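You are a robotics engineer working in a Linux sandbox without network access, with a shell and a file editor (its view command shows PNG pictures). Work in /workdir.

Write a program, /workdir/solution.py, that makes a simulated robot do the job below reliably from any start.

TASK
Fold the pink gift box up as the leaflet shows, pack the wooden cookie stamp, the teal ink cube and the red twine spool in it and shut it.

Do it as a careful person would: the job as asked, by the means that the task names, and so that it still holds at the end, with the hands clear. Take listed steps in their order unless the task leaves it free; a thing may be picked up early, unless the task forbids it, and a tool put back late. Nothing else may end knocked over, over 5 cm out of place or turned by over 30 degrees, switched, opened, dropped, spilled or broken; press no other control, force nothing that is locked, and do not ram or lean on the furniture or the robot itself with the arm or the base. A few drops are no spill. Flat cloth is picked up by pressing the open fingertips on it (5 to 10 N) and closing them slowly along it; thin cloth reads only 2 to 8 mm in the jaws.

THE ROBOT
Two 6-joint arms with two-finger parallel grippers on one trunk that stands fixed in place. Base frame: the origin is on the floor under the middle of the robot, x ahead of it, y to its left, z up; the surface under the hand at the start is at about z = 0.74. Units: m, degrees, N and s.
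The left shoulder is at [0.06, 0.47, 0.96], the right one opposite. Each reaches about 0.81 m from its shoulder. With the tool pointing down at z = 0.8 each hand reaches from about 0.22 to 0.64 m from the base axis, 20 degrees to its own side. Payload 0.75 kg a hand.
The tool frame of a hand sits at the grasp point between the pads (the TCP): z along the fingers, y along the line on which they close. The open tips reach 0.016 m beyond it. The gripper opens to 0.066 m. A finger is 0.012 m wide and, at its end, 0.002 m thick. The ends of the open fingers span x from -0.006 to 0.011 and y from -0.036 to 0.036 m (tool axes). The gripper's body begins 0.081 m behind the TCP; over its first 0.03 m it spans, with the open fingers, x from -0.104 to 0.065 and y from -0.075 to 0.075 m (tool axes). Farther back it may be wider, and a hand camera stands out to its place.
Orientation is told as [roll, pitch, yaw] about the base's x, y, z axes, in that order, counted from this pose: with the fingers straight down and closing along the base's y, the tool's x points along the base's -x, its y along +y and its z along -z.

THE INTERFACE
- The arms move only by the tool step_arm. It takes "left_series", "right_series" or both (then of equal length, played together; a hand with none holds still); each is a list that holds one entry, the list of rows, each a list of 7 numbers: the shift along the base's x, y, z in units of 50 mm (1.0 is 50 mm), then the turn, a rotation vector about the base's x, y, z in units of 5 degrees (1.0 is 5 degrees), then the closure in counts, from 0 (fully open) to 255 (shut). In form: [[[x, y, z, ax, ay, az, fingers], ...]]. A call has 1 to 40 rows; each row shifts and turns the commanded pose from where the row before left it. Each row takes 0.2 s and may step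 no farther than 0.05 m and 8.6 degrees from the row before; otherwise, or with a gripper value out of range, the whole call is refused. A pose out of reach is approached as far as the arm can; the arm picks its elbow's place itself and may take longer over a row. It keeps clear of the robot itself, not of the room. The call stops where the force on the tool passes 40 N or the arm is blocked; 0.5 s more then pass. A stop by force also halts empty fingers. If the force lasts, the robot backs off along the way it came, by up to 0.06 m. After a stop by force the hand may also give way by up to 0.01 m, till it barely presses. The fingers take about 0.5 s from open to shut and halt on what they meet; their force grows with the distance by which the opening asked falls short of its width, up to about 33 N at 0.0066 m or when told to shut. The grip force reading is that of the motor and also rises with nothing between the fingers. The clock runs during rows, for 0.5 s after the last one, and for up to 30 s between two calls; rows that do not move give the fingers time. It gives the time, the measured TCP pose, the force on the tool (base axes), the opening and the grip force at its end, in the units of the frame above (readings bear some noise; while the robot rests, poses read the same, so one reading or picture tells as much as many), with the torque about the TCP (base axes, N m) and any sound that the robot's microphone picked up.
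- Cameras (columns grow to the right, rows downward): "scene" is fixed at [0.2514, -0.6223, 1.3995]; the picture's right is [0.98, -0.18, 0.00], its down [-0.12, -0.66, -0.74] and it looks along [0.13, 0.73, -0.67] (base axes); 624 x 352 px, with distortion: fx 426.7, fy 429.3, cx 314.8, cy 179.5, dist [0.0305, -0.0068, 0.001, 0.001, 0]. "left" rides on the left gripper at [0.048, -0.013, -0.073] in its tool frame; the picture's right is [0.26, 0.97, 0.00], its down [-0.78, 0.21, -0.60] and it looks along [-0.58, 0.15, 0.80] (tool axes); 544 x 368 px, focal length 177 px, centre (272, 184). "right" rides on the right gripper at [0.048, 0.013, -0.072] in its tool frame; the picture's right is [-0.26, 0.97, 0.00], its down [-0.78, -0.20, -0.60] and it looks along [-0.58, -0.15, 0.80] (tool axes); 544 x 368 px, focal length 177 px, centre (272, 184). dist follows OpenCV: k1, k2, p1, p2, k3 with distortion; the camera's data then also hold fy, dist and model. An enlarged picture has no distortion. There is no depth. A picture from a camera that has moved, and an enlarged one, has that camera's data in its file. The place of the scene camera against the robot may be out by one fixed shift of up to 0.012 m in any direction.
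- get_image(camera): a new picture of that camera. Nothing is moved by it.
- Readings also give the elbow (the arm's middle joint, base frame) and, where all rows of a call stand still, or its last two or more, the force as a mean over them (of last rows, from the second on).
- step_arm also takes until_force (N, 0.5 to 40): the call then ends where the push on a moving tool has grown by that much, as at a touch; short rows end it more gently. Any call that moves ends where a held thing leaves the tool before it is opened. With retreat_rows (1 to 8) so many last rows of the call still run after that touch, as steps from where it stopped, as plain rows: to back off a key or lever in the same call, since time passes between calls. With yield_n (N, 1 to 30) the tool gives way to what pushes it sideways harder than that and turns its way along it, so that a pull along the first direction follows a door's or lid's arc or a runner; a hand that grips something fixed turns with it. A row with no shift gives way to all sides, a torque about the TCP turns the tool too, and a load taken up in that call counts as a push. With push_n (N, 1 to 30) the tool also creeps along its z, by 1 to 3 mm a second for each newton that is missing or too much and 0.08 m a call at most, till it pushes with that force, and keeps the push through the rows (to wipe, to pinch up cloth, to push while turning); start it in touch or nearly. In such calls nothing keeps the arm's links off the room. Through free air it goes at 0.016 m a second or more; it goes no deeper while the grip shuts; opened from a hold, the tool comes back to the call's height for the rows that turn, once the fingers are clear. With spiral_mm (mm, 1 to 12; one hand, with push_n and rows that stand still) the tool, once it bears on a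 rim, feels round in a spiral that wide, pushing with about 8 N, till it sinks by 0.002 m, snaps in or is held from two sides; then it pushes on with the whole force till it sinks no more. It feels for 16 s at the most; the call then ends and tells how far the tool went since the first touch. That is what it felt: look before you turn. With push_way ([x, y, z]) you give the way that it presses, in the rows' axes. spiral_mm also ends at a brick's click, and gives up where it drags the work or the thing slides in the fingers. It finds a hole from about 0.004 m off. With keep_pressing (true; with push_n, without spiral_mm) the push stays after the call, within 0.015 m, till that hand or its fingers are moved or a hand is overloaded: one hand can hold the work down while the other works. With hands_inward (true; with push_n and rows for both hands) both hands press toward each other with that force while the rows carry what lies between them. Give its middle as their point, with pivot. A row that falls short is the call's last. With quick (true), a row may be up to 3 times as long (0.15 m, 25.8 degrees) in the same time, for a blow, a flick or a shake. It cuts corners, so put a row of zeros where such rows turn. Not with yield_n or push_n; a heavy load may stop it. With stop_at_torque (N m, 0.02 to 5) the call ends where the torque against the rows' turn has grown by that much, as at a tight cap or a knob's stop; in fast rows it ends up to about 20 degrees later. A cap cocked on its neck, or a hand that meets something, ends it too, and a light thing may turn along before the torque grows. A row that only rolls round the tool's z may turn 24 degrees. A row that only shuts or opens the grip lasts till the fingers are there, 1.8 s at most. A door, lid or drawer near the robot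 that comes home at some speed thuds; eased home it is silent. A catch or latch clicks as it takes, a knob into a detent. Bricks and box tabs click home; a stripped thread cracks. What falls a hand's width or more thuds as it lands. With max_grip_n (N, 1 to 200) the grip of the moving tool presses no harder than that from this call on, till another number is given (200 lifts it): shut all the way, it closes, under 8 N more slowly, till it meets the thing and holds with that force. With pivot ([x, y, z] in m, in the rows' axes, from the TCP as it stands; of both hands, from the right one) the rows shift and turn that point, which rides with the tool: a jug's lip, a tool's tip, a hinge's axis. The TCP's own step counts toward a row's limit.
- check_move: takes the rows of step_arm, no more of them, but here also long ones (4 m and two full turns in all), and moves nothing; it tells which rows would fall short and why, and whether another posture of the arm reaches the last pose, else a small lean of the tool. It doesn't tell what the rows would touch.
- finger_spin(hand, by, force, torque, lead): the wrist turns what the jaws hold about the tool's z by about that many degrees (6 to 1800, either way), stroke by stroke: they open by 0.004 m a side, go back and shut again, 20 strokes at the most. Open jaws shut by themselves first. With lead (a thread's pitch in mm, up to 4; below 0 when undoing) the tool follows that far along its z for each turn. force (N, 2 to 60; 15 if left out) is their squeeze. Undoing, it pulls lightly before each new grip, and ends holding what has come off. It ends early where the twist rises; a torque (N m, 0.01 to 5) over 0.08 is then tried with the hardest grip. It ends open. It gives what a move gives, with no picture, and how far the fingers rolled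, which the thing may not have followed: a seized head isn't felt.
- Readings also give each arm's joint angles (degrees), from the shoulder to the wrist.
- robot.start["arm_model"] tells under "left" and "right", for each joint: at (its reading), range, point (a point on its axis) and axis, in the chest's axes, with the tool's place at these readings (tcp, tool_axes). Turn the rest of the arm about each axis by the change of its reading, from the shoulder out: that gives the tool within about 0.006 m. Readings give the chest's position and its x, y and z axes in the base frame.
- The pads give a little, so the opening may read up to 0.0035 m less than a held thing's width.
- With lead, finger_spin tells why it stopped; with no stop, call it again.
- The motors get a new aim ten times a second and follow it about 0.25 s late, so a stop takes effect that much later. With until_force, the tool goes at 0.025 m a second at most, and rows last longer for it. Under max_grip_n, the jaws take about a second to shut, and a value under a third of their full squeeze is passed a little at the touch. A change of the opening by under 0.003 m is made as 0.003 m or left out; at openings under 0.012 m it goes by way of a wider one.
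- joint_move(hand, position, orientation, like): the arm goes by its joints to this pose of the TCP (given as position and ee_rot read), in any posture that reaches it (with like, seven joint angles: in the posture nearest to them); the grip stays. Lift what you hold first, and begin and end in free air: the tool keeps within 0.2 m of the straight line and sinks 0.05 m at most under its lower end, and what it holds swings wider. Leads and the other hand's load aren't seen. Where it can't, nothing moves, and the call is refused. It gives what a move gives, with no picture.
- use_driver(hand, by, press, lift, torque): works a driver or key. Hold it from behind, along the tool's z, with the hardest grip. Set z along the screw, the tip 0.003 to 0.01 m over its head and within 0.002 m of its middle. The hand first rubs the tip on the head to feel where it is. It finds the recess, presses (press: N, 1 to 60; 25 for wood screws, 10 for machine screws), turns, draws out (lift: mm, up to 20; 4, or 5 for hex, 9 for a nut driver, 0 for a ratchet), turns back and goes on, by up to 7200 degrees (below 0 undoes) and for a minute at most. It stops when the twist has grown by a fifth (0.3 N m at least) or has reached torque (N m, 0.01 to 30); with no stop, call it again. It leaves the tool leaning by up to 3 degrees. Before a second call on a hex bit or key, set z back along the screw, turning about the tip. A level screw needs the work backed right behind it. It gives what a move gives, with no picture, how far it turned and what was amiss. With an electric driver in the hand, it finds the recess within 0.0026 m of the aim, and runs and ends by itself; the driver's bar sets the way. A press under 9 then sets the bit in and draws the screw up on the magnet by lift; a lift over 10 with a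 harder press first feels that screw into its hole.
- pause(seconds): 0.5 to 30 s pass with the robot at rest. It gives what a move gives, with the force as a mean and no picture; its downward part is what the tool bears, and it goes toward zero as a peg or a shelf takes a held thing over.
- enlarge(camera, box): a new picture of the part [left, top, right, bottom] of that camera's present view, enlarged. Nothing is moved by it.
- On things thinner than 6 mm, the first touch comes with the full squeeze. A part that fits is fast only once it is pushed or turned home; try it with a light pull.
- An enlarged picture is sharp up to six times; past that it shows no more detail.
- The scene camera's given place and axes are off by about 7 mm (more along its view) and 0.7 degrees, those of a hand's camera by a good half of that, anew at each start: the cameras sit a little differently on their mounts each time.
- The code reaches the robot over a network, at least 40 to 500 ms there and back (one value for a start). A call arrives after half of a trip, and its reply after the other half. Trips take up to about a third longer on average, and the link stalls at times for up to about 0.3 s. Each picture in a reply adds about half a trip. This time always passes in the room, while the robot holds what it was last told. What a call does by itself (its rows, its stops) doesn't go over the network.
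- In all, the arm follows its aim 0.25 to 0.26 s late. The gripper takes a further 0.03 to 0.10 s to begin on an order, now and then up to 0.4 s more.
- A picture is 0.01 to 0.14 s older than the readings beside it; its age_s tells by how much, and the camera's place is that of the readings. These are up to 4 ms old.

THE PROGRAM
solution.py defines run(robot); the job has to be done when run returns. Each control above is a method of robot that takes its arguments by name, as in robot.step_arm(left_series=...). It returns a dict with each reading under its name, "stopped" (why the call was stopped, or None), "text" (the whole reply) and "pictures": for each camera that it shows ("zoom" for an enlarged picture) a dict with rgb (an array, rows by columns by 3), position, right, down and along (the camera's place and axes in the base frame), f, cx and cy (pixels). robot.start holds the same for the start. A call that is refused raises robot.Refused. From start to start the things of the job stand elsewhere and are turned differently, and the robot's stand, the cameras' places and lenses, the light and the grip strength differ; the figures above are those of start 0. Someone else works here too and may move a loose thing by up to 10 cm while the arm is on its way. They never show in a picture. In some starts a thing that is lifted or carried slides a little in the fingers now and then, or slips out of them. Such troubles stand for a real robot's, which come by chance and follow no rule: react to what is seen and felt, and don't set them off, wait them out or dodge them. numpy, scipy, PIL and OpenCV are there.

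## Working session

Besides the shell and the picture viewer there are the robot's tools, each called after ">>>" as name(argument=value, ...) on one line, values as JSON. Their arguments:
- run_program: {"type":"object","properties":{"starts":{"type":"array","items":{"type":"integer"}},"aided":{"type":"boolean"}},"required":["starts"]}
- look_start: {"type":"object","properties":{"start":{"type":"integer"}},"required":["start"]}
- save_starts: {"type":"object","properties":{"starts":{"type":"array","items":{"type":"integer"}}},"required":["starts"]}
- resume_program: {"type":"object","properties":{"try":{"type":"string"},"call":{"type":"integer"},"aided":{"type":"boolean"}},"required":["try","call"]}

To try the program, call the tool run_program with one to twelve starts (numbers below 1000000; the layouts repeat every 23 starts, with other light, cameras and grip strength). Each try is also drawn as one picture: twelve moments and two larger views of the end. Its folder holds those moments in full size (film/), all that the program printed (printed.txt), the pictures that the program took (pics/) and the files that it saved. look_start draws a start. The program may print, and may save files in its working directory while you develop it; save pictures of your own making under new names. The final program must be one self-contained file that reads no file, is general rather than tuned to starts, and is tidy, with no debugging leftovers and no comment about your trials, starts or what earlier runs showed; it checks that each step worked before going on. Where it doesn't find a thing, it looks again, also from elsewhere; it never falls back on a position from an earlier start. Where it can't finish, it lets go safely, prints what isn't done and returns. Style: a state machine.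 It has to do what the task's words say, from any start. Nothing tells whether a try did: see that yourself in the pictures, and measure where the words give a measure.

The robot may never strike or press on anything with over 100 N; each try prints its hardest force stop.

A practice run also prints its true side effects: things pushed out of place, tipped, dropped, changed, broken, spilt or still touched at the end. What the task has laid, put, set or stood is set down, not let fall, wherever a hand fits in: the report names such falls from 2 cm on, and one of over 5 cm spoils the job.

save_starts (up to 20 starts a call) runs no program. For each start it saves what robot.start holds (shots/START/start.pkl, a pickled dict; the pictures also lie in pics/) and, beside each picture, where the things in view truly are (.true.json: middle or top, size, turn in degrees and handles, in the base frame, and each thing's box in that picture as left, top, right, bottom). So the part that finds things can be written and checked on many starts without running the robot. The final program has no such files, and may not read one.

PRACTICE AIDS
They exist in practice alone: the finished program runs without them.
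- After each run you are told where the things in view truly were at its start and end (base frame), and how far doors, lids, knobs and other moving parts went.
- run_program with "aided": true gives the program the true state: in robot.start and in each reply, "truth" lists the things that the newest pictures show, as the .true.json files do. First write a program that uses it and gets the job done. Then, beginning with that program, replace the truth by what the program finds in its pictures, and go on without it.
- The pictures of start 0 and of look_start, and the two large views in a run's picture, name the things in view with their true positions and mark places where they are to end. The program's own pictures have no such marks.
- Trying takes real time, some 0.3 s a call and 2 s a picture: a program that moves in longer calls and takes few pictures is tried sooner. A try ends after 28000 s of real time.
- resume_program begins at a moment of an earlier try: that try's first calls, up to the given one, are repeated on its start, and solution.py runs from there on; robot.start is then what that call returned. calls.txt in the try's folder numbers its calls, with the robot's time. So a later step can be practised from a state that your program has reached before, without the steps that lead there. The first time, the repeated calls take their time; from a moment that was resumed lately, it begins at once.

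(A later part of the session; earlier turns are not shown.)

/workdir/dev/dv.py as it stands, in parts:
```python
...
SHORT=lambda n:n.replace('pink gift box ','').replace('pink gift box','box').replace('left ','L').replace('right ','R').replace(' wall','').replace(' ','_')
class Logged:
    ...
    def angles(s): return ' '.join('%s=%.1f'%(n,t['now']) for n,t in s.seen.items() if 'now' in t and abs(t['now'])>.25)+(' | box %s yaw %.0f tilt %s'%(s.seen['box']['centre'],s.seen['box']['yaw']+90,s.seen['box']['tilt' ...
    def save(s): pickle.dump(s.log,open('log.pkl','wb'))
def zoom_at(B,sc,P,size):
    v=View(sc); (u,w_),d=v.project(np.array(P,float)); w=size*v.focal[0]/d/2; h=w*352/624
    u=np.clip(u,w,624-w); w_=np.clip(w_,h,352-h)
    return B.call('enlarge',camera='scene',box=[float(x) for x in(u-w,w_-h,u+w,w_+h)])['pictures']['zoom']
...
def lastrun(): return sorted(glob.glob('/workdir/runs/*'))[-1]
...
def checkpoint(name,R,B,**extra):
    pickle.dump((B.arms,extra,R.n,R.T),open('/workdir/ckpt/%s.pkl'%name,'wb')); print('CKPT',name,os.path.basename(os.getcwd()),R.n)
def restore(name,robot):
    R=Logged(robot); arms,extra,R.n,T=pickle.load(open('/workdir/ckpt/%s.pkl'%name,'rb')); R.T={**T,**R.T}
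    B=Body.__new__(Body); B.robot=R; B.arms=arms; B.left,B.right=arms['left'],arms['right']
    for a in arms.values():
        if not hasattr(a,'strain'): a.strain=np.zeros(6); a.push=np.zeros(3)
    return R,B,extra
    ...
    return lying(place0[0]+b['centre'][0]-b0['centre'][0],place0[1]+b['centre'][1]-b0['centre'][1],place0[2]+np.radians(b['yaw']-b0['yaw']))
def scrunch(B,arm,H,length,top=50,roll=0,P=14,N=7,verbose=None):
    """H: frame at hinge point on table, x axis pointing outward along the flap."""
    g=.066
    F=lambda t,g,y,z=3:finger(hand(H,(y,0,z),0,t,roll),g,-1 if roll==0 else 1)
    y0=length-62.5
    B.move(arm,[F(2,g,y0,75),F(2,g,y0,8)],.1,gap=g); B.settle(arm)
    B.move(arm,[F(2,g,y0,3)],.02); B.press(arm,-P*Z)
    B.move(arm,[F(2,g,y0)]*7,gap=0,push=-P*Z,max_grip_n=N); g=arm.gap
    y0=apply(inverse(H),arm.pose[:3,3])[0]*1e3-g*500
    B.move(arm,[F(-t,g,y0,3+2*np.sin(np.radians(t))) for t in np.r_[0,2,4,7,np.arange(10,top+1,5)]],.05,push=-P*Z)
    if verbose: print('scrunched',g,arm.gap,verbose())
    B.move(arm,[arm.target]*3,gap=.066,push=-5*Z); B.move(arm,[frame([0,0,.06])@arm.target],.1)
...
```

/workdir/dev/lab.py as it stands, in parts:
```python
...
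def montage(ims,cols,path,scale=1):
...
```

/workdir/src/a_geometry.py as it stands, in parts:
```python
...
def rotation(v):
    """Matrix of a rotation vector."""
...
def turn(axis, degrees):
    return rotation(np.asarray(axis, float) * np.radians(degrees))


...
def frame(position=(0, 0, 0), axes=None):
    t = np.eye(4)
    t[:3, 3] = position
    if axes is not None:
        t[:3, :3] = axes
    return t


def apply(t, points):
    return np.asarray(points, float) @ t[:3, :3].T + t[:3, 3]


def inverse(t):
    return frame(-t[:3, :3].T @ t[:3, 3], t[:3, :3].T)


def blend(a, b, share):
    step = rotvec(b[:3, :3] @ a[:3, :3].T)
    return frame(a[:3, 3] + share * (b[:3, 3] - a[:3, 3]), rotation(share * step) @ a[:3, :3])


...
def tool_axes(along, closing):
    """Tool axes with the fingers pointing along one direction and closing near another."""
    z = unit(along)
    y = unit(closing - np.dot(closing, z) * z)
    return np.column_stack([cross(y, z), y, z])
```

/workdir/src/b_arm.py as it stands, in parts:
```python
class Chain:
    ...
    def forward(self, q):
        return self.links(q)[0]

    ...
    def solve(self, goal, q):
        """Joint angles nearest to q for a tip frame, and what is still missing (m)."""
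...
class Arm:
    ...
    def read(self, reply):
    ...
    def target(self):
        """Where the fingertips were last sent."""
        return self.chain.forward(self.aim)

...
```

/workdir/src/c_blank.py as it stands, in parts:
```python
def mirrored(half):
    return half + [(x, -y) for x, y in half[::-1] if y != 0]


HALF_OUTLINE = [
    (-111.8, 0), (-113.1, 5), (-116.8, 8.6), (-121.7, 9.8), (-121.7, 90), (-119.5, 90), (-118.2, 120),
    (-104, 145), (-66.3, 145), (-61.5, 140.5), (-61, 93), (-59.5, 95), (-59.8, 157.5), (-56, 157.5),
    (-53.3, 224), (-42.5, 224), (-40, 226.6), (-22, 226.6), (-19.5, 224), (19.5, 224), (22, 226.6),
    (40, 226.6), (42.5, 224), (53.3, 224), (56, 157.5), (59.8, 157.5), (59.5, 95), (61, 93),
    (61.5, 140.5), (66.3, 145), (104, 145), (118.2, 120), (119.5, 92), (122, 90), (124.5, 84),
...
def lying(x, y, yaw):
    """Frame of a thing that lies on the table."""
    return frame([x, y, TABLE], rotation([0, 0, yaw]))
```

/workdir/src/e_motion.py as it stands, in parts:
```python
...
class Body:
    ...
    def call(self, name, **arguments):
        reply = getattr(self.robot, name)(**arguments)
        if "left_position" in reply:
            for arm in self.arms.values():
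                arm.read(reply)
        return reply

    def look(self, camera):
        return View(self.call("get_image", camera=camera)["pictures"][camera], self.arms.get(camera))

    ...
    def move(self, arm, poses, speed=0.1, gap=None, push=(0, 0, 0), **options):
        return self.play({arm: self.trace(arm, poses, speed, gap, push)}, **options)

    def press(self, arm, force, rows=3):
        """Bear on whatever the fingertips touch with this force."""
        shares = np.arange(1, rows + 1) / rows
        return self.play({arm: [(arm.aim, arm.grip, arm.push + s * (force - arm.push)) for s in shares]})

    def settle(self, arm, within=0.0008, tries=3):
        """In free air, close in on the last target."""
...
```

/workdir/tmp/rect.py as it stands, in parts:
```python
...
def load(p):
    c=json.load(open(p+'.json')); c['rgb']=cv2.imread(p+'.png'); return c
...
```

```bash
cd /workdir
cat >> src/c_blank.py <<'E'


def side_panels(side, s):
    """The panels on one side of the blank: parent, a point of the crease, outward heading, corners."""
    ear = [(61, 90), (61.5, 140.5), (66.3, 145), (104, 145), (118.2, 120), (119.5, 90)]
    wing = [(124.5, 82.5), (126.5, 93), (130, 100.8), (140.4, 113.6), (154.3, 125.3), (172.5, 137),
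            (211, 137), (230, 82.5)]
    panels = {
        "front ear": ("front", (-90, 90), [(-x, y) for x, y in ear]),
        "back ear": ("back", (90, 90), ear),
        "outer": ("base", (0, 93.3), [(-59.7, 93.3), (-59.7, 156.4), (59.7, 156.4), (59.7, 93.3)]),
        "top": (side + " outer", (0, 156.4), [(-56, 156.4), (-56, 163), (56, 163), (56, 156.4)]),
        "inner": (side + " top", (0, 163), [(-56, 163), (-53.3, 224), (53.3, 224), (56, 163)]),
        "wing": ("lid", (180, 82.5), wing)}
    return {f"{side} {name}": (parent, (x, s * y), 90 * s, [(u, s * v) for u, v in corners])
            for name, (parent, (x, y), corners) in panels.items()}


PANELS = {
    "base": (None, (0, 0), 0, mirrored([(-59, 93.3), (59, 93.3)])),
    "front": ("base", (-59, 0), 180, mirrored(HALF_OUTLINE[:5] + [(-59, 90)])),
    "back": ("base", (59, 0), 0, mirrored([(59, 90), (122, 90)])),
    "lid": ("back", (122, 0), 0, mirrored([(122, 82.5), (237, 82.5)])),
    "tuck": ("lid", (237, 0), 0, mirrored([(237, 78.7)] + HALF_OUTLINE[-6:-1])),
    **side_panels("left", 1), **side_panels("right", -1)}


class Carton:
    """The box as far as it is folded: its place on the table and the angle of every crease."""

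    def __init__(self, place, angles=None):
        self.place = np.array(place, float)
        self.angles = {name: 0.0 for name in PANELS} | (angles or {})

    def bent(self, angles):
        return Carton(self.place, self.angles | angles)

    @property
    def base(self):
        return lying(*self.place)

    def crease(self, name):
        """Frame on a panel's crease, fixed to its parent: x outward, z to the inside of the fold."""
        parent, (x, y), heading, _ = PANELS[name]
        return self.panel(parent) @ frame([x * MM, y * MM, 0], turn(Z, heading))

    def flap(self, name):
        """The crease's frame, turned with the panel."""
        return self.crease(name) @ frame(axes=turn(Y, -self.angles[name]))

    def panel(self, name):
        """Frame that takes a panel's points from the middle plane of the flat blank to their place."""
        parent, (x, y), heading, _ = PANELS[name]
        if parent is None:
            return self.base @ frame([0, 0, CARD / 2])
        return self.flap(name) @ inverse(frame([x * MM, y * MM, 0], turn(Z, heading)))
E
cat > dev/geo.py <<'E'
"""Geometric clearance checker and wireframe views (dev only)."""
from dv import *
def _box(lo,hi,step=7):
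    ax=[np.linspace(a,b,max(2,int((b-a)/step)+1)) for a,b in zip(lo,hi)]
    P=np.stack(np.meshgrid(*ax,indexing='ij'),-1).reshape(-1,3)
    return P[((P==lo)|(P==hi)).any(1)]
BOXES={'rail':([-32,-75,-131],[28,75,-97]),'d405':([-106,-25,-150],[-55,25,-97]),'mount':([-60,-20,-150],[-30,20,-110]),'cam':([28,-30,-125],[63,30,-92]),'body':([-37,-35,-215],[33,35,-131])}
BODY={k:_box(*map(np.array,v)) for k,v in BOXES.items()}
def finger_pts(g):
    P=[]
    for d in np.r_[0:52:3,52:97:7]:
        k=min(d/52,1); w,t=6+24*k,2+25*k
        for s in(1,-1):
            for x in np.linspace(-w,w,2+int(w/2.5)): P+=[(x,s*(g/2),-d),(x,s*(g/2+t),-d)]
            for y in np.linspace(0,t,2+int(t/4)): P+=[(-w,s*(g/2+y),-d),(w,s*(g/2+y),-d)]
    return np.array(P)
_F={}
def parts(T,gap):
    g=round(gap*1e3); 
    if g not in _F: _F[g]=finger_pts(g)
    F=_F[g]; d={'tip':F[F[:,2]>-26],'finger':F[F[:,2]<=-26],**BODY}
    return {k:apply(T,v*MM) for k,v in d.items()}
def poly_dist(P,C):
    a=C; b=np.roll(C,-1,0); d=b-a
    t=np.clip(((P[:,None]-a)*d).sum(2)/(d*d).sum(1),0,1); D=np.linalg.norm(P[:,None]-a-t[...,None]*d,axis=2).min(1)
    ins=(((a[:,1]>P[:,None,1])!=(b[:,1]>P[:,None,1]))&(P[:,None,0]<a[:,0]+(P[:,None,1]-a[:,1])*d[:,0]/(d[:,1]+1e-12))).sum(1)%2==1
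    return np.where(ins,0,D)
def clearance(T,gap,car,other=None,skip=(),lim=12):
    """list of (mm, hand part, obstacle) under lim"""
    out=[]; H=parts(T,gap)
    inv={n:inverse(car.panel(n)) for n in PANELS} if car else {}
    for k,P in H.items():
        if k!='tip': out.append(((P[:,2].min()-TABLE)*1e3,k,'table'))
        out.append((np.maximum(P[:,0]-.15,P[:,2]-.83).min()*1e3,k,'stand'))
        for n,I in inv.items():
            if (k,n) in skip or n in skip: continue
            L=apply(I,P)*1e3; L=L[np.abs(L[:,2])<lim+2]
            if len(L): out.append((np.hypot(poly_dist(L[:,:2],np.array(PANELS[n][3],float)),L[:,2]).min()-1.5,k,n))
    if other is not None:
        from scipy.spatial import cKDTree
        O=cKDTree(np.vstack(list(parts(*other).values())))
        for k,P in H.items(): out.append((O.query(P,distance_upper_bound=.05)[0].min()*1e3-4,k,'other'))
    return sorted(o for o in out if o[0]<lim)
def fmt(c): return ' '.join('%s/%s:%.0f'%(k,n,d) for d,k,n in c[:5])
START=pickle.load(open('/workdir/shots/16/start.pkl','rb'))
def reach(side,poses,q=None):
    A=Arm(START,side); q=A.q if q is None else q; out=[]
    here=A.chain.forward(q)
    for k in range(1,9): q,_=A.chain.solve(blend(here,poses[0],k/8),q)
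    for T in poses:
        q,m=A.chain.solve(T,q); out.append((m*1e3,np.degrees(q),np.degrees(np.minimum(q-A.chain.limits[:,0],A.chain.limits[:,1]-q)).min()))
    return out
def draw(items,path='/workdir/tmp/a.png',size=420,views=((200,25),(270,10),(180,89))):
    ims=[]
    for car,hands in items:
        for az,el in views:
            R=turn(Z,az)@turn(Y,-el); c=apply(car.base,[0,0,.08]); im=np.full((size,size,3),255,np.uint8)
            pr=lambda P:np.int32(np.c_[size/2+((P-c)@R[:,1])*size/.55,size/2-((P-c)@R[:,2])*size/.55])
            for n in PANELS: cv2.polylines(im,[pr(apply(car.panel(n),np.c_[np.array(PANELS[n][3])*MM,np.zeros(len(PANELS[n][3]))]))],1,(200,0,90),1,cv2.LINE_AA)
            for (T,g),col in zip(hands,((0,0,200),(0,130,0))):
                for k,P in parts(T,g).items(): cv2.polylines(im,[cv2.convexHull(pr(P))],1,col,1,cv2.LINE_AA)
            ims.append(im)
    montage(ims,len(views)*(1 if len(items)<3 else 2),path,1)
E
cat > tmp/g1.py <<'E'
import sys; sys.path.insert(0,'/workdir/dev')
from geo import *
print(np.degrees(Arm(START,'left').chain.limits).T)
car=Carton([.33,.22,0])
def eargrip(car,name,b,r=(30,8),flip=1):
    F=car.flap(name); s=-1 if name in('left back ear','right front ear') else 1
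    d=np.array([np.cos(np.radians(b)),s*np.sin(np.radians(b)),0])
    return F@frame(np.array([r[0],s*r[1],0])*MM,tool_axes(-d,flip*Z))
for b,flip in((50,1),(50,-1),(60,1),(60,-1)):
    print('b',b,flip); P=[];C=[]
    for th,ph in((0,60),(0,75),(20,50),(45,25),(90,0),(120,0),(135,0),(142,0)):
        c=car.bent({'back':th,'left back ear':ph}); T=eargrip(c,'left back ear',b,flip=flip); P.append(T); C.append((th,ph,fmt(clearance(T,.003,c,skip=['left back ear']))))
    for c,r in zip(C,reach('left',P)): print(c,'%.1f'%r[0],r[1].round(),round(r[2]))
E
python3 tmp/g1.py
```

```text
[[-175. -104.    2. -175. -105. -175.]
 [ 175.   70.  178.  175.  126.  175.]]
b 50 1
(0, 60, '') 0.0 [  8.  60.  65.  26. 106. 169.] 6
(0, 75, '') 38.5 [ 12.  59.  62.  20. 106. 175.] 0
(20, 50, 'cam/left wing:11') 0.0 [  6.  44.  87.  28.  84. 150.] 25
(45, 25, 'cam/left wing:2 finger/left wing:4') 0.0 [  1.  37. 103.  39.  70. 107.] 33
(90, 0, 'cam/left wing:-1 finger/left wing:2') 0.0 [ -2.  25. 125.  59.  49.  40.] 45
(120, 0, 'cam/left wing:-2 finger/left wing:2') 0.0 [ -3.  23. 146. 109.  44. -29.] 32
(135, 0, 'cam/left wing:-2 finger/left wing:2') 0.0 [ -3.  32. 153. 129.  60. -61.] 25
(142, 0, 'cam/left wing:-1 rail/table:-1 finger/left wing:2 rail/left inner:3 d405/table:10') 0.0 [ -4.  38. 154. 134.  70. -73.] 24
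b 50 -1
(0, 60, 'd405/table:-1') 0.0 [  8.  61.  63.  26. 106. -11.] 9
(0, 75, 'd405/table:6') 0.0 [ 12.  60.  61.  20. 107.   3.] 10
(20, 50, 'd405/left wing:11') 0.0 [  6.  45.  86.  28.  85. -30.] 25
(45, 25, 'd405/left wing:2 finger/left wing:4') 0.0 [  1.  37. 102.  39.  71. -72.] 33
(90, 0, 'finger/left wing:2 d405/left wing:2 mount/left wing:12') 0.0 [  -1.   25.  125.   59.   49. -139.] 36
(120, 0, 'finger/left wing:2 d405/left wing:2 mount/left wing:12') 173.8 [  -2.   22.  147.  110.   44. -175.] 0
(135, 0, 'finger/left wing:2 d405/left wing:2 mount/left wing:12') 345.0 [  -2.   31.  153.  130.   60. -175.] 0
(142, 0, 'rail/table:1 finger/left wing:2 d405/left wing:2 rail/left inner:5 mount/left wing:12') 407.0 [  -2.   37.  155.  135.   70. -175.] 0
b 60 1
(0, 60, 'cam/left wing:2 cam/table:5 finger/left wing:10 rail/table:11') 0.0 [  9.  69.  51.  26. 119. 171.] 1
(0, 75, 'cam/left wing:11') 49.4 [ 13.  68.  49.  21. 120. 175.] 0
(20, 50, 'cam/left wing:0 finger/left wing:4') 0.0 [  8.  51.  77.  24.  96. 153.] 19
(45, 25, 'finger/left wing:-1 cam/left wing:-1 rail/left wing:10') 0.0 [  4.  39.  96.  30.  76. 115.] 31
(90, 0, 'cam/left wing:-1 finger/left wing:-0 rail/left wing:7 tip/left wing:11') 0.0 [  3.  22. 125.  48.  42.  54.] 48
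(120, 0, 'cam/left wing:-1 finger/left wing:-0 rail/left wing:7 tip/left wing:11') 0.0 [  5.  18. 149. 122.  33. -32.] 29
(135, 0, 'cam/left wing:-2 finger/left wing:-0 rail/left wing:7 tip/left wing:11') 0.0 [  7.  27. 156. 149.  55. -66.] 22
(142, 0, 'cam/left wing:-1 finger/left wing:-0 rail/left wing:7 rail/table:8 tip/left wing:11') 0.0 [  7.  35. 158. 154.  69. -75.] 20
b 60 -1
(0, 60, 'd405/table:-23 d405/tuck:-1 d405/lid:-1 d405/left wing:-1 rail/table:8') 0.8 [  9.  70.  49.  27. 120.  -8.] 0
(0, 75, 'd405/table:-18 d405/left wing:-1 d405/lid:-1 d405/tuck:-1') 0.0 [ 13.  70.  47.  22. 121.   5.] 0
(20, 50, 'd405/tuck:-1 d405/lid:-0 d405/left wing:0 finger/left wing:4') 0.0 [  8.  52.  75.  25.  96. -27.] 18
(45, 25, 'd405/lid:-1 finger/left wing:-1 d405/left wing:-1 d405/tuck:-0 mount/left wing:4') 0.0 [  5.  40.  95.  30.  77. -65.] 30
(90, 0, 'finger/left wing:-0 d405/left wing:2 d405/lid:2 d405/tuck:2 rail/left wing:4') 0.0 [   4.   21.  125.   48.   42. -125.] 49
(120, 0, 'finger/left wing:-0 d405/left wing:2 d405/lid:2 d405/tuck:2 rail/left wing:4') 190.3 [   7.   17.  149.  123.   32. -175.] 0
(135, 0, 'finger/left wing:-0 d405/left wing:2 d405/lid:2 d405/tuck:2 rail/left wing:4') 368.0 [   9.   26.  157.  150.   55. -175.] 0
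(142, 0, 'finger/left wing:-0 d405/left wing:2 d405/lid:2 d405/tuck:2 rail/left wing:4') 416.6 [  10.   34.  158.  156.   69. -175.] 0
```

```bash
cd /workdir; cat > tmp/t8.py <<'E'
import sys; sys.path.insert(0,'/workdir/dev')
from dv import *
import json,collections
acc=collections.defaultdict(list); piv=collections.defaultdict(list)
for s in range(20):
    T={}
    for c in('scene','left','right'):
        for t in json.load(open(f'shots/{s}/pics/000_{c}.true.json'))['things']: T[t['name']]=t
    b=T['pink gift box']; box=lying(*b['centre'][:2],np.radians(b['yaw']+90))
    for n,t in T.items():
        if 'pivot' in t: acc[SHORT(n)].append(apply(inverse(box),t['centre'])*1e3); piv[SHORT(n)].append(apply(inverse(box),t['pivot'])*1e3)
for n in acc: print(n,len(acc[n]),np.mean(acc[n],0).round(1),np.mean(piv[n],0).round(1))
pickle.dump({n:np.mean(v,0)[:2] for n,v in acc.items()},open('dev/centres.pkl','wb'))
E
python3 tmp/t8.py
```

```text
Router 20 [  -0.1 -124.9    1. ] [ -0.  -93.3   1. ]
Rback_ear 18 [  89.1 -116.2    1. ] [ 91.1 -90.    1. ]
Rwall_top 17 [  -0.2 -159.8    1. ] [  -0.2 -156.3    1. ]
back 20 [90.6  0.   1. ] [59.  -0.1  1. ]
Rinner 13 [  -0.2 -194.1    1. ] [  -0.3 -163.     1. ]
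Rfront_ear 17 [ -89.2 -116.     1. ] [-91.4 -89.9   1. ]
front 17 [-90.3   0.1   1. ] [-58.9   0.1   1. ]
Rlid_wing 7 [ 179.9 -106.1    1. ] [177.6 -82.6   1. ]
lid 8 [179.3  -0.1   1. ] [121.8   0.2   1. ]
Lback_ear 11 [ 88.9 116.2   1. ] [91.2 89.8  1. ]
Louter 18 [ -0. 125.   1.] [ 0.1 93.4  1. ]
Llid_wing 5 [180.  105.8   1. ] [177.6  82.3   1. ]
tuck_flap 1 [265.5  -1.1   1. ] [236.9  -1.5   1. ]
Lwall_top 13 [ -0.2 159.9   1. ] [ -0.2 156.5   1. ]
Linner 6 [ -0.2 194.1   1. ] [ -0.1 163.1   1. ]
Lfront_ear 15 [-89.1 116.3   1. ] [-91.3  90.1   1. ]
```

```bash
cd /workdir; python3 - <<'E'
s=open('dev/dv.py').read()
i=s.index('def scrunch(')
s=s[:i]+'''CENTRES={'front':(-90.3,0),'back':(90.6,0),'lid':(179.3,0),'tuck':(265.5,0),'base':(0,0)}
for _s,_k in(('left',1),('right',-1)):
    for _n,_c in {'front ear':(-89.1,116.2),'back ear':(89.1,116.2),'outer':(0,124.9),'top':(0,159.8),'inner':(0,194.1),'wing':(180,106)}.items(): CENTRES[_s+' '+_n]=(_c[0],_k*_c[1])
def tname(n): return {'tuck':'tuck_flap','base':'box'}.get(n) or n.replace('left ','L').replace('right ','R').replace('wing','lid_wing').replace('top','wall_top').replace(' ','_')
def truth(R,gauge=None):
    ang={n:R.T[tname(n)]['now'] for n in PANELS if n!='base' and tname(n) in R.T}
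    b=R.seen.get('box',R.T['box']); c=Carton([0,0,0],ang); names=[n for n in PANELS if tname(n) in R.seen and all(p is None or tname(p) in R.seen for p in chain_of(n))]
    if len(names)<3: x=np.r_[b['centre'][:2],np.radians(b['yaw']+90)]
    else:
        A=np.array([apply(c.panel(n),np.r_[CENTRES[n],0]*MM)[:2] for n in names]); W=np.array([R.seen[tname(n)]['centre'][:2] for n in names])
        a,w=A-A.mean(0),W-W.mean(0); yaw=np.arctan2((a[:,0]*w[:,1]-a[:,1]*w[:,0]).sum(),(a*w).sum())
        x=np.r_[W.mean(0)-rotation([0,0,yaw])[:2,:2]@A.mean(0),yaw]
    if gauge is not None:
        x=np.r_[apply(gauge,[x[0],x[1],0])[:2],x[2]+np.arctan2(gauge[1,0],gauge[0,0])]
    return Carton(x,ang)
def chain_of(n):
    p=PANELS[n][0]
    return [] if p in(None,'base') else [p]+chain_of(p)
def gauge_of(R,place): return lying(*place)@inverse(truth(R).base)
def brief(R):
    c=truth(R); b=R.seen.get('box',{})
    return ' '.join('%s=%.0f'%(n,t['now']) for n,t in R.seen.items() if 'now' in t and abs(t['now'])>1.5)+' |%.0f %.0f %.1f'%tuple(c.place*[1e3,1e3,57.3])+(' tilt%d'%b['tilt'] if b.get('tilt') else '')
'''
open('dev/dv.py','w').write(s)
E
cat > src/f_moves.py <<'E'


def leaning(heading, lean):
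    """Direction from the fingertips to the wrist."""
    return turn(Z, heading) @ turn(Y, lean) @ Z


def hand_at(place, point, wrist, closing, finger=0.0):
    """Tip frame for a point (mm) and directions in a frame; finger is that point's offset on the closing line."""
    axes = tool_axes(-np.asarray(wrist, float), np.asarray(closing, float))
    return place @ frame(np.asarray(point, float) * MM, axes) @ frame([0, -finger, 0])


def raised(pose, height):
    return frame(height * Z) @ pose


def drag(body, arm, carton, goal, spot, closing):
    """Slide the box over the table with both fingertips on its floor."""
    def pose(place, height):
        return hand_at(lying(*place), (*spot, height), Z, closing)

    body.move(arm, [pose(carton.place, 90), pose(carton.place, 9)], 0.12, gap=0.055)
    body.move(arm, [pose(carton.place, 3)], 0.02)
    body.press(arm, -9 * Z)
    body.move(arm, [pose(goal, 3)], 0.05, push=-9 * Z)
    body.move(arm, [pose(goal, 3)] * 2 + [pose(goal, 90)], 0.1)


def pinch_up(body, arm, crease, length, along=0, top=50, hand=1):
    """Lift a flat flap: one fingertip stands at its crease, the other pinches its edge, the hand rolls in."""
    def pose(lean, gap, x, height=0.0):
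        height += 1.5 + 2 * np.sin(np.radians(max(-lean, 0)))
        return hand_at(crease, (x, along, height), leaning(0, lean), hand * X, -hand * gap / 2)

    x, load = length - 62.5, -14 * Z
    body.move(arm, [pose(2, OPEN_GAP, x, 75), pose(2, OPEN_GAP, x, 5)], 0.1, gap=OPEN_GAP)
    body.settle(arm)
    body.move(arm, [pose(2, OPEN_GAP, x)], 0.02)
    body.press(arm, load)
    body.move(arm, [arm.target] * 7, gap=0, push=load, max_grip_n=7)
    gap = arm.gap
    x = apply(inverse(crease), arm.pose[:3, 3])[0] / MM - gap / MM / 2
    body.move(arm, [pose(-lean, gap, x) for lean in [0, 2, 4, 7, *range(10, top + 1, 5)]], 0.05, push=load)
    body.call("pause", seconds=4)
    body.move(arm, [arm.target] * 3, gap=OPEN_GAP, push=-5 * Z)
    body.move(arm, [raised(arm.target, 0.06)], 0.1)
E
cat > tmp/g1.py <<'E'
import sys; sys.path.insert(0,'/workdir/dev')
from geo import *
car=Carton([.33,.20,np.radians(10)])
hold=hand_at(car.base,(-35,-65,3),leaning(-120,42),leaning(-30,90))
print(reach('right',[hold]))
def wing(c,b,flip=1):
    return hand_at(c.flap('left wing'),(33,-12,0),[np.cos(np.radians(b)),-np.sin(np.radians(b)),0],flip*Z)
for b,flip in((0,1),(25,1),(25,-1)):
    print('b',b,flip); P=[];C=[]
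    for th,la,ph in((0,0,45),(30,0,40),(60,0,25),(90,0,10),(110,-20,10),(142,-52,10),(142,0,0)):
        c=car.bent({'back':th,'lid':la,'left wing':ph}); T=wing(c,b,flip); P.append(T); C.append((th,ph,fmt(clearance(T,.003,c,skip=['left wing'])),'H',fmt(clearance(hold,0,c,(T,.003),skip=[('tip','base')]))))
    for c,r in zip(C,reach('left',P)): print(c,'%.1f'%r[0],r[1].round(),round(r[2]))
E
python3 tmp/g1.py
```

```text
[(np.float64(0.000757741907831154), array([ 66.96,  52.42,  77.94,  15.01,   7.9 , 162.81]), np.float64(12.191922933504983))]
b 0 1
(0, 45, '', 'H', 'd405/table:4 tip/right outer:5 tip/front:5 finger/base:8 finger/front:8') 240.8 [  -2.   38.  105.   64.   51. -175.] 0
(30, 40, '', 'H', 'd405/table:4 tip/right outer:5 tip/front:5 finger/base:8 finger/front:8') 517.2 [  -2.   23.  129.   99.   46. -175.] 0
(60, 25, '', 'H', 'd405/table:4 tip/right outer:5 tip/front:5 finger/base:8 finger/front:8') 788.5 [  -7.   27.  145.  119.   75. -175.] 0
(90, 10, '', 'H', 'd405/table:4 tip/right outer:5 tip/front:5 finger/base:8 finger/front:8') 0.0 [-14.  35. 142.  96.  90.   3.] 35
(110, 10, '', 'H', 'd405/table:4 tip/right outer:5 tip/front:5 finger/base:8 finger/front:8') 0.0 [-14.  36. 146.  96.  90.  -2.] 32
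(142, 10, 'd405/left inner:1 d405/table:4', 'H', 'rail/right wing:2 d405/table:4 tip/right outer:5 tip/front:5 finger/base:8') 0.0 [-15.  42. 149.  95.  91. -12.] 28
(142, 0, 'd405/table:-2 d405/left inner:-0 rail/table:5 rail/left inner:11', 'H', 'finger/right wing:-1 rail/right wing:-1 cam/right wing:-1 cam/lid:-1 finger/lid:3') 0.0 [-16.  50. 148.  84.  88. -70.] 20
b 25 1
(0, 45, '', 'H', 'd405/table:4 tip/right outer:5 tip/front:5 finger/base:8 finger/front:8') 0.0 [ -2.  52.  77.  44.  81. 157.] 18
(30, 40, '', 'H', 'd405/table:4 tip/right outer:5 tip/front:5 finger/base:8 finger/front:8') 0.0 [ -2.  28. 108.  56.  58. 126.] 42
(60, 25, '', 'H', 'd405/table:4 tip/right outer:5 tip/front:5 finger/base:8 finger/front:8') 0.0 [ -6.  16. 130.  79.  56.  74.] 48
(90, 10, '', 'H', 'd405/table:4 tip/right outer:5 tip/front:5 finger/base:8 finger/front:8') 0.0 [ -9.  12. 145.  90.  63.  25.] 33
(110, 10, '', 'H', 'd405/table:4 tip/right outer:5 tip/front:5 finger/base:8 finger/front:8') 0.0 [ -9.  11. 149.  92.  63.  21.] 29
(142, 10, '', 'H', 'rail/right wing:2 d405/table:4 tip/right outer:5 tip/front:5 finger/base:8') 0.0 [ -9.  15. 155.  96.  63.  11.] 23
(142, 0, 'rail/stand:-12 body/stand:7', 'H', 'finger/right wing:-1 rail/right wing:-1 cam/right wing:-1 cam/lid:-1 finger/lid:3') 0.0 [-10.  42. 166. 115.  86. -81.] 12
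b 25 -1
(0, 45, '', 'H', 'd405/table:4 tip/right outer:5 tip/front:5 finger/base:8 finger/front:8') 0.0 [ -2.  53.  76.  44.  82. -22.] 17
(30, 40, '', 'H', 'd405/table:4 tip/right outer:5 tip/front:5 finger/base:8 finger/front:8') 0.0 [ -2.  28. 107.  55.  58. -53.] 42
(60, 25, '', 'H', 'd405/table:4 tip/right outer:5 tip/front:5 finger/base:8 finger/front:8') 0.0 [  -6.   16.  130.   78.   56. -105.] 48
(90, 10, '', 'H', 'd405/table:4 tip/right outer:5 tip/front:5 finger/base:8 finger/front:8') 0.0 [  -9.   11.  145.   90.   63. -154.] 21
(110, 10, '', 'H', 'd405/table:4 tip/right outer:5 tip/front:5 finger/base:8 finger/front:8') 0.0 [  -8.   10.  149.   91.   63. -157.] 18
(142, 10, '', 'H', 'rail/right wing:2 d405/table:4 tip/right outer:5 tip/front:5 finger/base:8') 0.0 [  -8.   14.  155.   96.   63. -167.] 8
(142, 0, 'rail/stand:-14 body/stand:7', 'H', 'finger/right wing:-1 rail/right wing:-1 cam/right wing:-1 cam/lid:-1 finger/lid:3') 448.3 [  -8.   41.  167.  116.   87. -175.] 0
```

```bash
cd /workdir; cat > solution.py <<'E'
import sys; sys.path.insert(0,'/workdir/dev')
from dv import *
def run(robot):
    R,B,E=restore('cal16',robot); place,sc=E['place'],E['sc']
    try:
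        L,Rt=B.left,B.right; B.look('scene'); G=gauge_of(R,place); car=truth(R,G)
        drag(B,L,car,[.34,.19,np.radians(10)],(0,0),Y); B.look('scene'); print('dragged',brief(R)); car=truth(R,G); print(car.place)
        pinch_up(B,L,car.crease('left wing'),54.5,along=-11); B.look('left'); print('pinched',brief(R)); B.look('scene'); car=truth(R,G)
        hold=lambda z:hand_at(car.base,(-35,-65,z),leaning(-120,35),leaning(150,90))
        B.move(Rt,[hold(90),hold(10)],.12,gap=0); B.move(Rt,[hold(3.7)],.02); B.press(Rt,-12*Z)
        wing=lambda c,b=20,r=33:hand_at(c.flap('left wing'),(r,-12,0),[np.cos(np.radians(b)),-np.sin(np.radians(b)),0],Z)
        c=car.bent({'left wing':45}); H=car.crease('left wing')
        ent=lambda x,z:hand_at(H,(x,-12,z),leaning(0,45),leaning(180,45))
        B.move(L,[ent(70,60),ent(56,15)],.1,gap=.03); B.move(L,[ent(30,13)],.05); print('under',brief(R))
        B.move(L,[blend(L.target,wing(c,0),k/5) for k in range(1,6)],.05,gap=0,max_grip_n=25); B.call('pause',seconds=1); print('gripped',L.gap,brief(R))
        checkpoint('e5',R,B,G=G,sc=sc,car=car)
        for th,la,ph in((15,0,43),(30,0,40),(60,0,25),(90,0,10),(100,-10,10),(115,-25,10),(130,-40,10),(142,-52,10)):
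            c2=car.bent({'back':th,'lid':la,'left wing':ph})
            st=B.move(L,[wing(car.bent({k:c.angles[k]+s*(c2.angles[k]-c.angles[k]) for k in c.angles}),0) for s in(.33,.67,1)],.06,until_force=15 if th>90 else 40); c=c2; B.look('scene'); print(th,la,brief(R),L.force)
            if st: break
        B.call('pause',seconds=6); zoom_at(B,sc,apply(car.base,[0,0,.08]),.5)
        B.move(L,[wing(car.bent({'back':th,'lid':la,'left wing':10}),0) for th,la in((125,-45),(105,-35),(88,-28))],.06)
        B.move(L,[L.target]*4,gap=.06); B.move(L,[L.target@frame([0,0,-.06])]); B.look('scene'); print('released',brief(R))
        checkpoint('e6',R,B,G=G,sc=sc,car=car)
    finally: R.save()
E
```

```text
(no output)
```

>>> resume_program(try="012_start16", call=43, aided=true)

```text
start 16: the program crashed; ended at 98 s after 14 calls; force stops 0; side effects: gift box lid is still touched; gift box left dust is still touched; picture: runs/016_start16/film.png
truly, at the start (base frame, m): pink gift box middle [0.382, 0.183, 0.741], turned -91.0 degrees; wooden cookie stamp middle [0.462, -0.18, 0.753], turned 105.0 degrees; pink gift box inside top [0.386, 0.183, 0.743], turned -91.0 degrees; teal ink cube middle [0.389, -0.199, 0.753], turned 105.0 degrees; red twine spool middle [0.317, -0.219, 0.753], turned 105.0 degrees; pink gift box front wall middle [0.292, 0.184, 0.741], turned to 0.0 degrees (shut 90.0, open 0.0); narrow kit tray middle [0.389, -0.199, 0.745], turned 105.0 degrees; pink gift box right front ear middle [0.292, 0.068, 0.741], turned to -0.0 degrees (shut 90.0, open 0.0); pink gift box right outer wall middle [0.381, 0.058, 0.741], turned to -0.0 degrees (shut 90.0, open 0.0); pink gift box right wall top middle [0.38, 0.023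, 0.741], turned to 0.0 degrees (shut 90.0, open 0.0); pink gift box back wall middle [0.473, 0.182, 0.741], turned to -0.0 degrees (shut 90.0, open 0.0); pink gift box left front ear middle [0.294, 0.3, 0.741], turned to -0.0 degrees (shut 90.0, open 0.0); pink gift box right inner wall middle [0.38, -0.011, 0.741], turned to 0.0 degrees (shut 90.0, open 0.0); pink gift box right back ear middle [0.47, 0.066, 0.741], turned to 0.0 degrees (shut 90.0, open 0.0); pink gift box left outer wall middle [0.383, 0.308, 0.741], turned to -0.0 degrees (shut 90.0, open 0.0); pink gift box left wall top middle [0.384, 0.343, 0.741], turned to 0.0 degrees (shut 90.0, open 0.0)
truly, at the end (base frame, m): pink gift box middle [0.355, 0.189, 0.742], turned -88.0 degrees; wooden cookie stamp middle [0.462, -0.18, 0.753], turned 105.0 degrees; pink gift box inside top [0.359, 0.189, 0.743], turned -88.0 degrees; teal ink cube middle [0.389, -0.199, 0.753], turned 105.0 degrees; red twine spool middle [0.317, -0.219, 0.753], turned 105.0 degrees; pink gift box left lid wing middle [0.532, 0.3, 0.742], turned to 0.1 degrees (shut 90.0, open 0.0); pink gift box left back ear middle [0.441, 0.308, 0.742], turned to 0.0 degrees (shut 90.0, open 0.0); pink gift box lid middle [0.534, 0.195, 0.741], turned to 0.0 degrees (shut 90.0, open 0.0); pink gift box tuck flap middle [0.619, 0.197, 0.742], turned to 0.0 degrees (shut 90.0, open 0.0); pink gift box back wall middle [0.445, 0.192, 0.742], turned to -0.0 degrees (shut 90.0, open 0.0); pink gift box left outer wall middle [0.351, 0.314, 0.742], turned to 0.0 degrees (shut 90.0, open 0.0); pink gift box left wall top middle [0.35, 0.349, 0.742], turned to 0.0 degrees (shut 90.0, open 0.0); pink gift box right lid wing middle [0.538,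 0.089, 0.742], turned to 0.0 degrees (shut 90.0, open 0.0); pink gift box left inner wall middle [0.349, 0.383, 0.742], turned to 0.0 degrees (shut 90.0, open 0.0); pink gift box right back ear middle [0.447, 0.076, 0.742], turned to 0.0 degrees (shut 90.0, open 0.0); narrow kit tray middle [0.389, -0.199, 0.745], turned 105.0 degrees
truly, parts that move: pink gift box front wall turns from 90 (shut) to 0 (open) degrees: 0 at the start, 0 to 0 on the way, 0 at the end; pink gift box right front ear turns from 90 (shut) to 0 (open) degrees: -0 at the start, -0 to -0 on the way, 0 at the end; pink gift box right outer wall turns from 90 (shut) to 0 (open) degrees: -0 at the start, -0 to -0 on the way, 0 at the end; pink gift box right wall top turns from 90 (shut) to 0 (open) degrees: 0 at the start, 0 to 0 on the way, 0 at the end; pink gift box back wall turns from 90 (shut) to 0 (open) degrees: -0 at the start, -0 to -0 on the way, -0 at the end; pink gift box left front ear turns from 90 (shut) to 0 (open) degrees: -0 at the start, -0 to -0 on the way, 0 at the end; pink gift box right inner wall turns from 90 (shut) to 0 (open) degrees: 0 at the start, 0 to 0 on the way, 0 at the end; pink gift box right back ear turns from 90 (shut) to 0 (open) degrees: 0 at the start, 0 to 0 on the way, 0 at the end
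dragged  |355 189 1.5
[0.35 0.19 0.02]
Traceback (most recent call last):
  File "solution.py", line 8, in run
    pinch_up(B,L,car.crease('left wing'),54.5,along=-11); B.look('left'); print('pinched',brief(R)); B.look('scene'); car=truth(R,G)
    ~~~~~~~~^^^^^^^^^^^^^^^^^^^^^^^^^^^^^^^^^^^^^^^^^^^^
  File "/workdir/src/f_moves.py", line 44, in pinch_up
    body.move(arm, [pose(-lean, gap, x) for lean in [0, 2, 4, 7, *range(10, top + 1, 5)]], 0.05, push=load)
    ~~~~~~~~~^^^^^^^^^^^^^^^^^^^^^^^^^^^^^^^^^^^^^^^^^^^^^^^^^^^^^^^^^^^^^^^^^^^^^^^^^^^^^^^^^^^^^^^^^^^^^^
  File "/workdir/src/e_motion.py", line 58, in move
    return self.play({arm: self.trace(arm, poses, speed, gap, push)}, **options)
                           ~~~~~~~~~~^^^^^^^^^^^^^^^^^^^^^^^^^^^^^^
  File "/workdir/src/e_motion.py", line 38, in trace
    raise Trouble(f"the {arm.side} hand does not reach {np.round(pose[:3, 3], 3)}")
dv.Trouble: the left hand does not reach [0.54 0.29 0.77]
```

```bash
cd /workdir; sed -i 's/gap=0.055)/gap=OPEN_GAP)/' src/f_moves.py; sed -i 's/drag(B,L,car,\[.34,.19,np.radians(10)\],(0,0),Y)/drag(B,L,car,[.33,.21,np.radians(8)],(0,125),-X)/' solution.py; python3 - <<'E'
import sys; sys.path.insert(0,'/workdir/dev')
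from geo import *
car=Carton([.33,.21,np.radians(8)])
for c in (X,-X): print(reach('left',[hand_at(car.base,(0,125,3),Z,c)]))
for h in(1,-1): print(reach('left',[hand_at(car.crease('left wing'),(-8,-11,3),leaning(0,l),h*X,-h*.03) for l in(0,-25,-50)]))
E
```

```text
[(np.float64(8.121775414214723e-06), array([ 28.73,  18.49, 134.36,  -0.09,  27.18, -53.23]), np.float64(43.641731604802025))]
[(np.float64(8.188364871333551e-06), array([ 27.89,  18.17, 135.02,   0.08,  26.78, 125.78]), np.float64(42.97905122683363))]
[(np.float64(7.5943277868891975e-06), array([16.15, 39.42, 90.81,  0.02, 49.82, 24.08]), np.float64(30.578498978046042)), (np.float64(0.003926712749849817), array([ 25.81,  47.5 ,  76.12, -21.61,  72.22,  43.32]), np.float64(22.497780501453676)), (np.float64(0.004850600044438231), array([ 32.78,  62.95,  54.29, -35.89,  98.7 ,  47.04]), np.float64(7.051287638064605))]
[(np.float64(3.372558970552404e-05), array([  16.41,   38.73,   92.2 ,   -0.03,   49.02, -155.62]), np.float64(19.384058963623268)), (np.float64(0.004067716656515136), array([  26.13,   46.76,   77.63,  -21.68,   71.53, -136.09]), np.float64(23.236995841961626)), (np.float64(0.004215917472179568), array([  33.13,   62.01,   56.27,  -35.67,   97.98, -132.11]), np.float64(7.992827737659782))]
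```

>>> resume_program(try="012_start16", call=43, aided=true)

```text
start 16: the program crashed; ended at 119 s after 23 calls; force stops 0; side effects: gift box is still touched; picture: runs/017_start16/film.png
truly, at the start (base frame, m): pink gift box middle [0.382, 0.183, 0.741], turned -91.0 degrees; wooden cookie stamp middle [0.462, -0.18, 0.753], turned 105.0 degrees; pink gift box inside top [0.386, 0.183, 0.743], turned -91.0 degrees; teal ink cube middle [0.389, -0.199, 0.753], turned 105.0 degrees; red twine spool middle [0.317, -0.219, 0.753], turned 105.0 degrees; pink gift box front wall middle [0.292, 0.184, 0.741], turned to 0.0 degrees (shut 90.0, open 0.0); narrow kit tray middle [0.389, -0.199, 0.745], turned 105.0 degrees; pink gift box right front ear middle [0.292, 0.068, 0.741], turned to -0.0 degrees (shut 90.0, open 0.0); pink gift box right outer wall middle [0.381, 0.058, 0.741], turned to -0.0 degrees (shut 90.0, open 0.0); pink gift box right wall top middle [0.38, 0.023, 0.741], turned to 0.0 degrees (shut 90.0, open 0.0); pink gift box back wall middle [0.473, 0.182, 0.741], turned to -0.0 degrees (shut 90.0, open 0.0); pink gift box left front ear middle [0.294, 0.3, 0.741], turned to -0.0 degrees (shut 90.0, open 0.0); pink gift box right inner wall middle [0.38, -0.011, 0.741], turned to 0.0 degrees (shut 90.0, open 0.0); pink gift box right back ear middle [0.47, 0.066, 0.741], turned to 0.0 degrees (shut 90.0, open 0.0); pink gift box left outer wall middle [0.383, 0.308, 0.741], turned to -0.0 degrees (shut 90.0, open 0.0); pink gift box left wall top middle [0.384, 0.343, 0.741], turned to 0.0 degrees (shut 90.0, open 0.0)
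truly, at the end (base frame, m): pink gift box middle [0.356, 0.198, 0.741], turned -84.0 degrees; wooden cookie stamp middle [0.462, -0.18, 0.753], turned 105.0 degrees; pink gift box inside top [0.36, 0.199, 0.743], turned -84.0 degrees; teal ink cube middle [0.389, -0.199, 0.753], turned 105.0 degrees; red twine spool middle [0.317, -0.219, 0.753], turned 105.0 degrees; pink gift box right outer wall middle [0.369, 0.074, 0.742], turned to 0.0 degrees (shut 90.0, open 0.0); pink gift box right front ear middle [0.279, 0.074, 0.742], turned to 0.0 degrees (shut 90.0, open 0.0); pink gift box left lid wing middle [0.525, 0.321, 0.746], turned to 10.8 degrees (shut 90.0, open 0.0); pink gift box front wall middle [0.267, 0.189, 0.742], turned to 0.0 degrees (shut 90.0, open 0.0); pink gift box right wall top middle [0.372, 0.039, 0.742], turned to 0.0 degrees (shut 90.0, open 0.0); pink gift box right inner wall middle [0.376, 0.005, 0.742], turned to 0.0 degrees (shut 90.0, open 0.0); pink gift box lid middle [0.535, 0.216, 0.742], turned to 0.0 degrees (shut 90.0, open 0.0); pink gift box right back ear middle [0.457, 0.092, 0.742], turned to 0.0 degrees (shut 90.0, open 0.0); pink gift box left back ear middle [0.433, 0.323, 0.742], turned to 0.1 degrees (shut 90.0, open 0.0); pink gift box back wall middle [0.446, 0.207, 0.741], turned to -0.0 degrees (shut 90.0, open 0.0); pink gift box tuck flap middle [0.62, 0.225, 0.742], turned to 0.1 degrees (shut 90.0, open 0.0)
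truly, parts that move: pink gift box front wall turns from 90 (shut) to 0 (open) degrees: 0 at the start, 0 to 0 on the way, 0 at the end; pink gift box right front ear turns from 90 (shut) to 0 (open) degrees: -0 at the start, -0 to -0 on the way, 0 at the end; pink gift box right outer wall turns from 90 (shut) to 0 (open) degrees: -0 at the start, -0 to -0 on the way, 0 at the end; pink gift box right wall top turns from 90 (shut) to 0 (open) degrees: 0 at the start, 0 to 0 on the way, 0 at the end; pink gift box back wall turns from 90 (shut) to 0 (open) degrees: -0 at the start, -0 to -0 on the way, -0 at the end; pink gift box left front ear turns from 90 (shut) to 0 (open) degrees: -0 at the start, -0 to -0 on the way, 0 at the end; pink gift box right inner wall turns from 90 (shut) to 0 (open) degrees: 0 at the start, 0 to 0 on the way, 0 at the end; pink gift box right back ear turns from 90 (shut) to 0 (open) degrees: 0 at the start, 0 to 0 on the way, 0 at the end
dragged  |352 201 7.5
[0.35 0.2  0.13]
pinched Llid_wing=11 |356 197 5.9
Traceback (most recent call last):
  File "solution.py", line 14, in run
    B.move(L,[ent(70,60),ent(56,15)],.1,gap=.03); B.move(L,[ent(30,13)],.05); print('under',brief(R))
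    ~~~~~~^^^^^^^^^^^^^^^^^^^^^^^^^^^^^^^^^^^^^^
  File "/workdir/src/e_motion.py", line 58, in move
    return self.play({arm: self.trace(arm, poses, speed, gap, push)}, **options)
                           ~~~~~~~~~~^^^^^^^^^^^^^^^^^^^^^^^^^^^^^^
  File "/workdir/src/e_motion.py", line 38, in trace
    raise Trouble(f"the {arm.side} hand does not reach {np.round(pose[:3, 3], 3)}")
dv.Trouble: the left hand does not reach [0.53 0.37 0.8 ]
```

```bash
cd /workdir; cat > dev/calls.py <<'E'
import sys; sys.path.insert(0,'/workdir/dev')
from dv import *
# calls.py side [first:last] [run]: readings after each call
a=sys.argv[1:]; side=a[0]; run=a[2] if len(a)>2 else lastrun(); log=pickle.load(open(run+'/log.pkl','rb'))
for i,(n,kw,r) in eval('list(enumerate(log))[%s]'%(a[1] if len(a)>1 else ':')):
    if side+'_position' not in r: print(i,n,kw.get('camera','')); continue
    rows=len((kw.get(side+'_series') or [[]])[0])
    print(i,n[:5],rows,'p',(np.array(r[side+'_position'])*1e3).round(1),'r',r[side+'_ee_rot'],'F',r[side+'_ft_force'],'g%.1f/%.1f'%(r[side+'_finger_gap']*1e3,r[side+'_gripper_force']),' '.join('%s=%.0f'%(SHORT(t['name']),t['now']) for t in r.get('truth',[]) if abs(t.get('now',0))>1.5),r.get('stopped') or '')
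E
python3 dev/calls.py left 1:19
```

```text
1 get_image scene
2 step_ 18 p [385.4 311.6 764.5] r [-0.9, -2.2, 85.8] F [1.0, -0.7, 2.3] g66.0/0.1  
3 step_ 2 p [385.4 311.7 758.6] r [-1.0, -2.2, 85.8] F [1.3, -0.9, 3.6] g66.0/0.1  
4 step_ 3 p [385.3 311.8 758.5] r [-0.9, -1.9, 85.8] F [0.9, -0.5, 9.5] g66.0/0.0  
5 step_ 8 p [314.2 337.5 758.9] r [-0.8, -1.3, 93.9] F [6.5, -2.3, -1.5] g66.0/0.1  
6 step_ 7 p [314.6 337.4 846.6] r [-1.6, -1.8, 94.5] F [-1.1, 0.1, -3.9] g66.0/0.1  
7 get_image scene
8 step_ 18 p [531.6 333.2 764.4] r [0.5, -1.3, 4.6] F [1.6, -0.4, 1.6] g66.0/0.0  
9 step_ 2 p [530.3 331.9 761.7] r [0.2, -0.9, 4.6] F [1.0, -0.7, 2.4] g66.0/0.0  
10 step_ 2 p [529.7 333.5 760.1] r [0.6, -0.8, 4.4] F [-2.6, 0.4, 2.0] g66.0/0.1  
11 step_ 2 p [531.  333.1 760.3] r [0.6, -1.1, 4.7] F [6.2, -2.4, -4.6] g66.0/0.1  
12 step_ 2 p [531.3 333.  757.3] r [0.5, -1.2, 4.7] F [-1.4, 1.3, 4.8] g66.0/0.1  
13 step_ 3 p [531.4 333.1 757. ] r [0.4, -1.3, 4.7] F [-1.3, 0.0, 13.0] g66.0/0.0  
14 step_ 7 p [531.3 331.  756.8] r [0.1, -1.3, 4.8] F [-0.1, -0.9, 13.5] g59.7/6.7  
15 step_ 13 p [535.4 302.2 769.7] r [51.1, -1.3, 4.6] F [0.3, -0.5, -0.4] g23.2/0.0 Llid_wing=11 
16 pause 0 p [534.7 302.3 770.2] r [51.3, -1.1, 4.7] F [-1.6, 2.6, 0.7] g0.0/4.6 Llid_wing=11 
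17 step_ 3 p [539.4 305.4 785.6] r [52.2, -2.4, 5.1] F [-7.5, 5.1, 0.5] g65.8/0.1 Llid_wing=11 
18 step_ 3 p [537.  306.2 841.3] r [52.8, -2.2, 5.3] F [15.0, -9.9, -3.8] g66.0/0.0 Llid_wing=11 
```

```bash
cd /workdir
cat > solution.py <<'E'
import sys; sys.path.insert(0,'/workdir/dev')
from dv import *
def run(robot):
    R,B,E=restore('cal16',robot); place,sc=E['place'],E['sc']
    try:
        L,Rt=B.left,B.right; B.look('scene'); G=gauge_of(R,place); car=truth(R,G)
        pose=lambda place,h:hand_at(lying(*place),(0,125,h),Z,-X); goal=[.31,.23,np.radians(8)]
        err=lambda:print('   err',(L.pose-L.target)[:3,3]*1e3,L.force)
        B.move(L,[pose(car.place,90),pose(car.place,8)],.12,gap=.066); err()
        P=dict(push_n=6,push_way=[0,0,-1])
        B.move(L,[L.target]*5,**P); err(); print(R.log[-1][2]['text'][-420:], [k for k in R.log[-1][2] if not k.startswith(('left','right'))])
        B.move(L,[pose(goal,8)],.04,**P); err(); print(R.log[-1][2]['text'][:200],brief(R))
        B.move(L,[pose(goal,60)],.1); err(); B.move(L,[pose(goal,90)],.1); err()
    finally: R.save()
E
```

```text
(no output)
```

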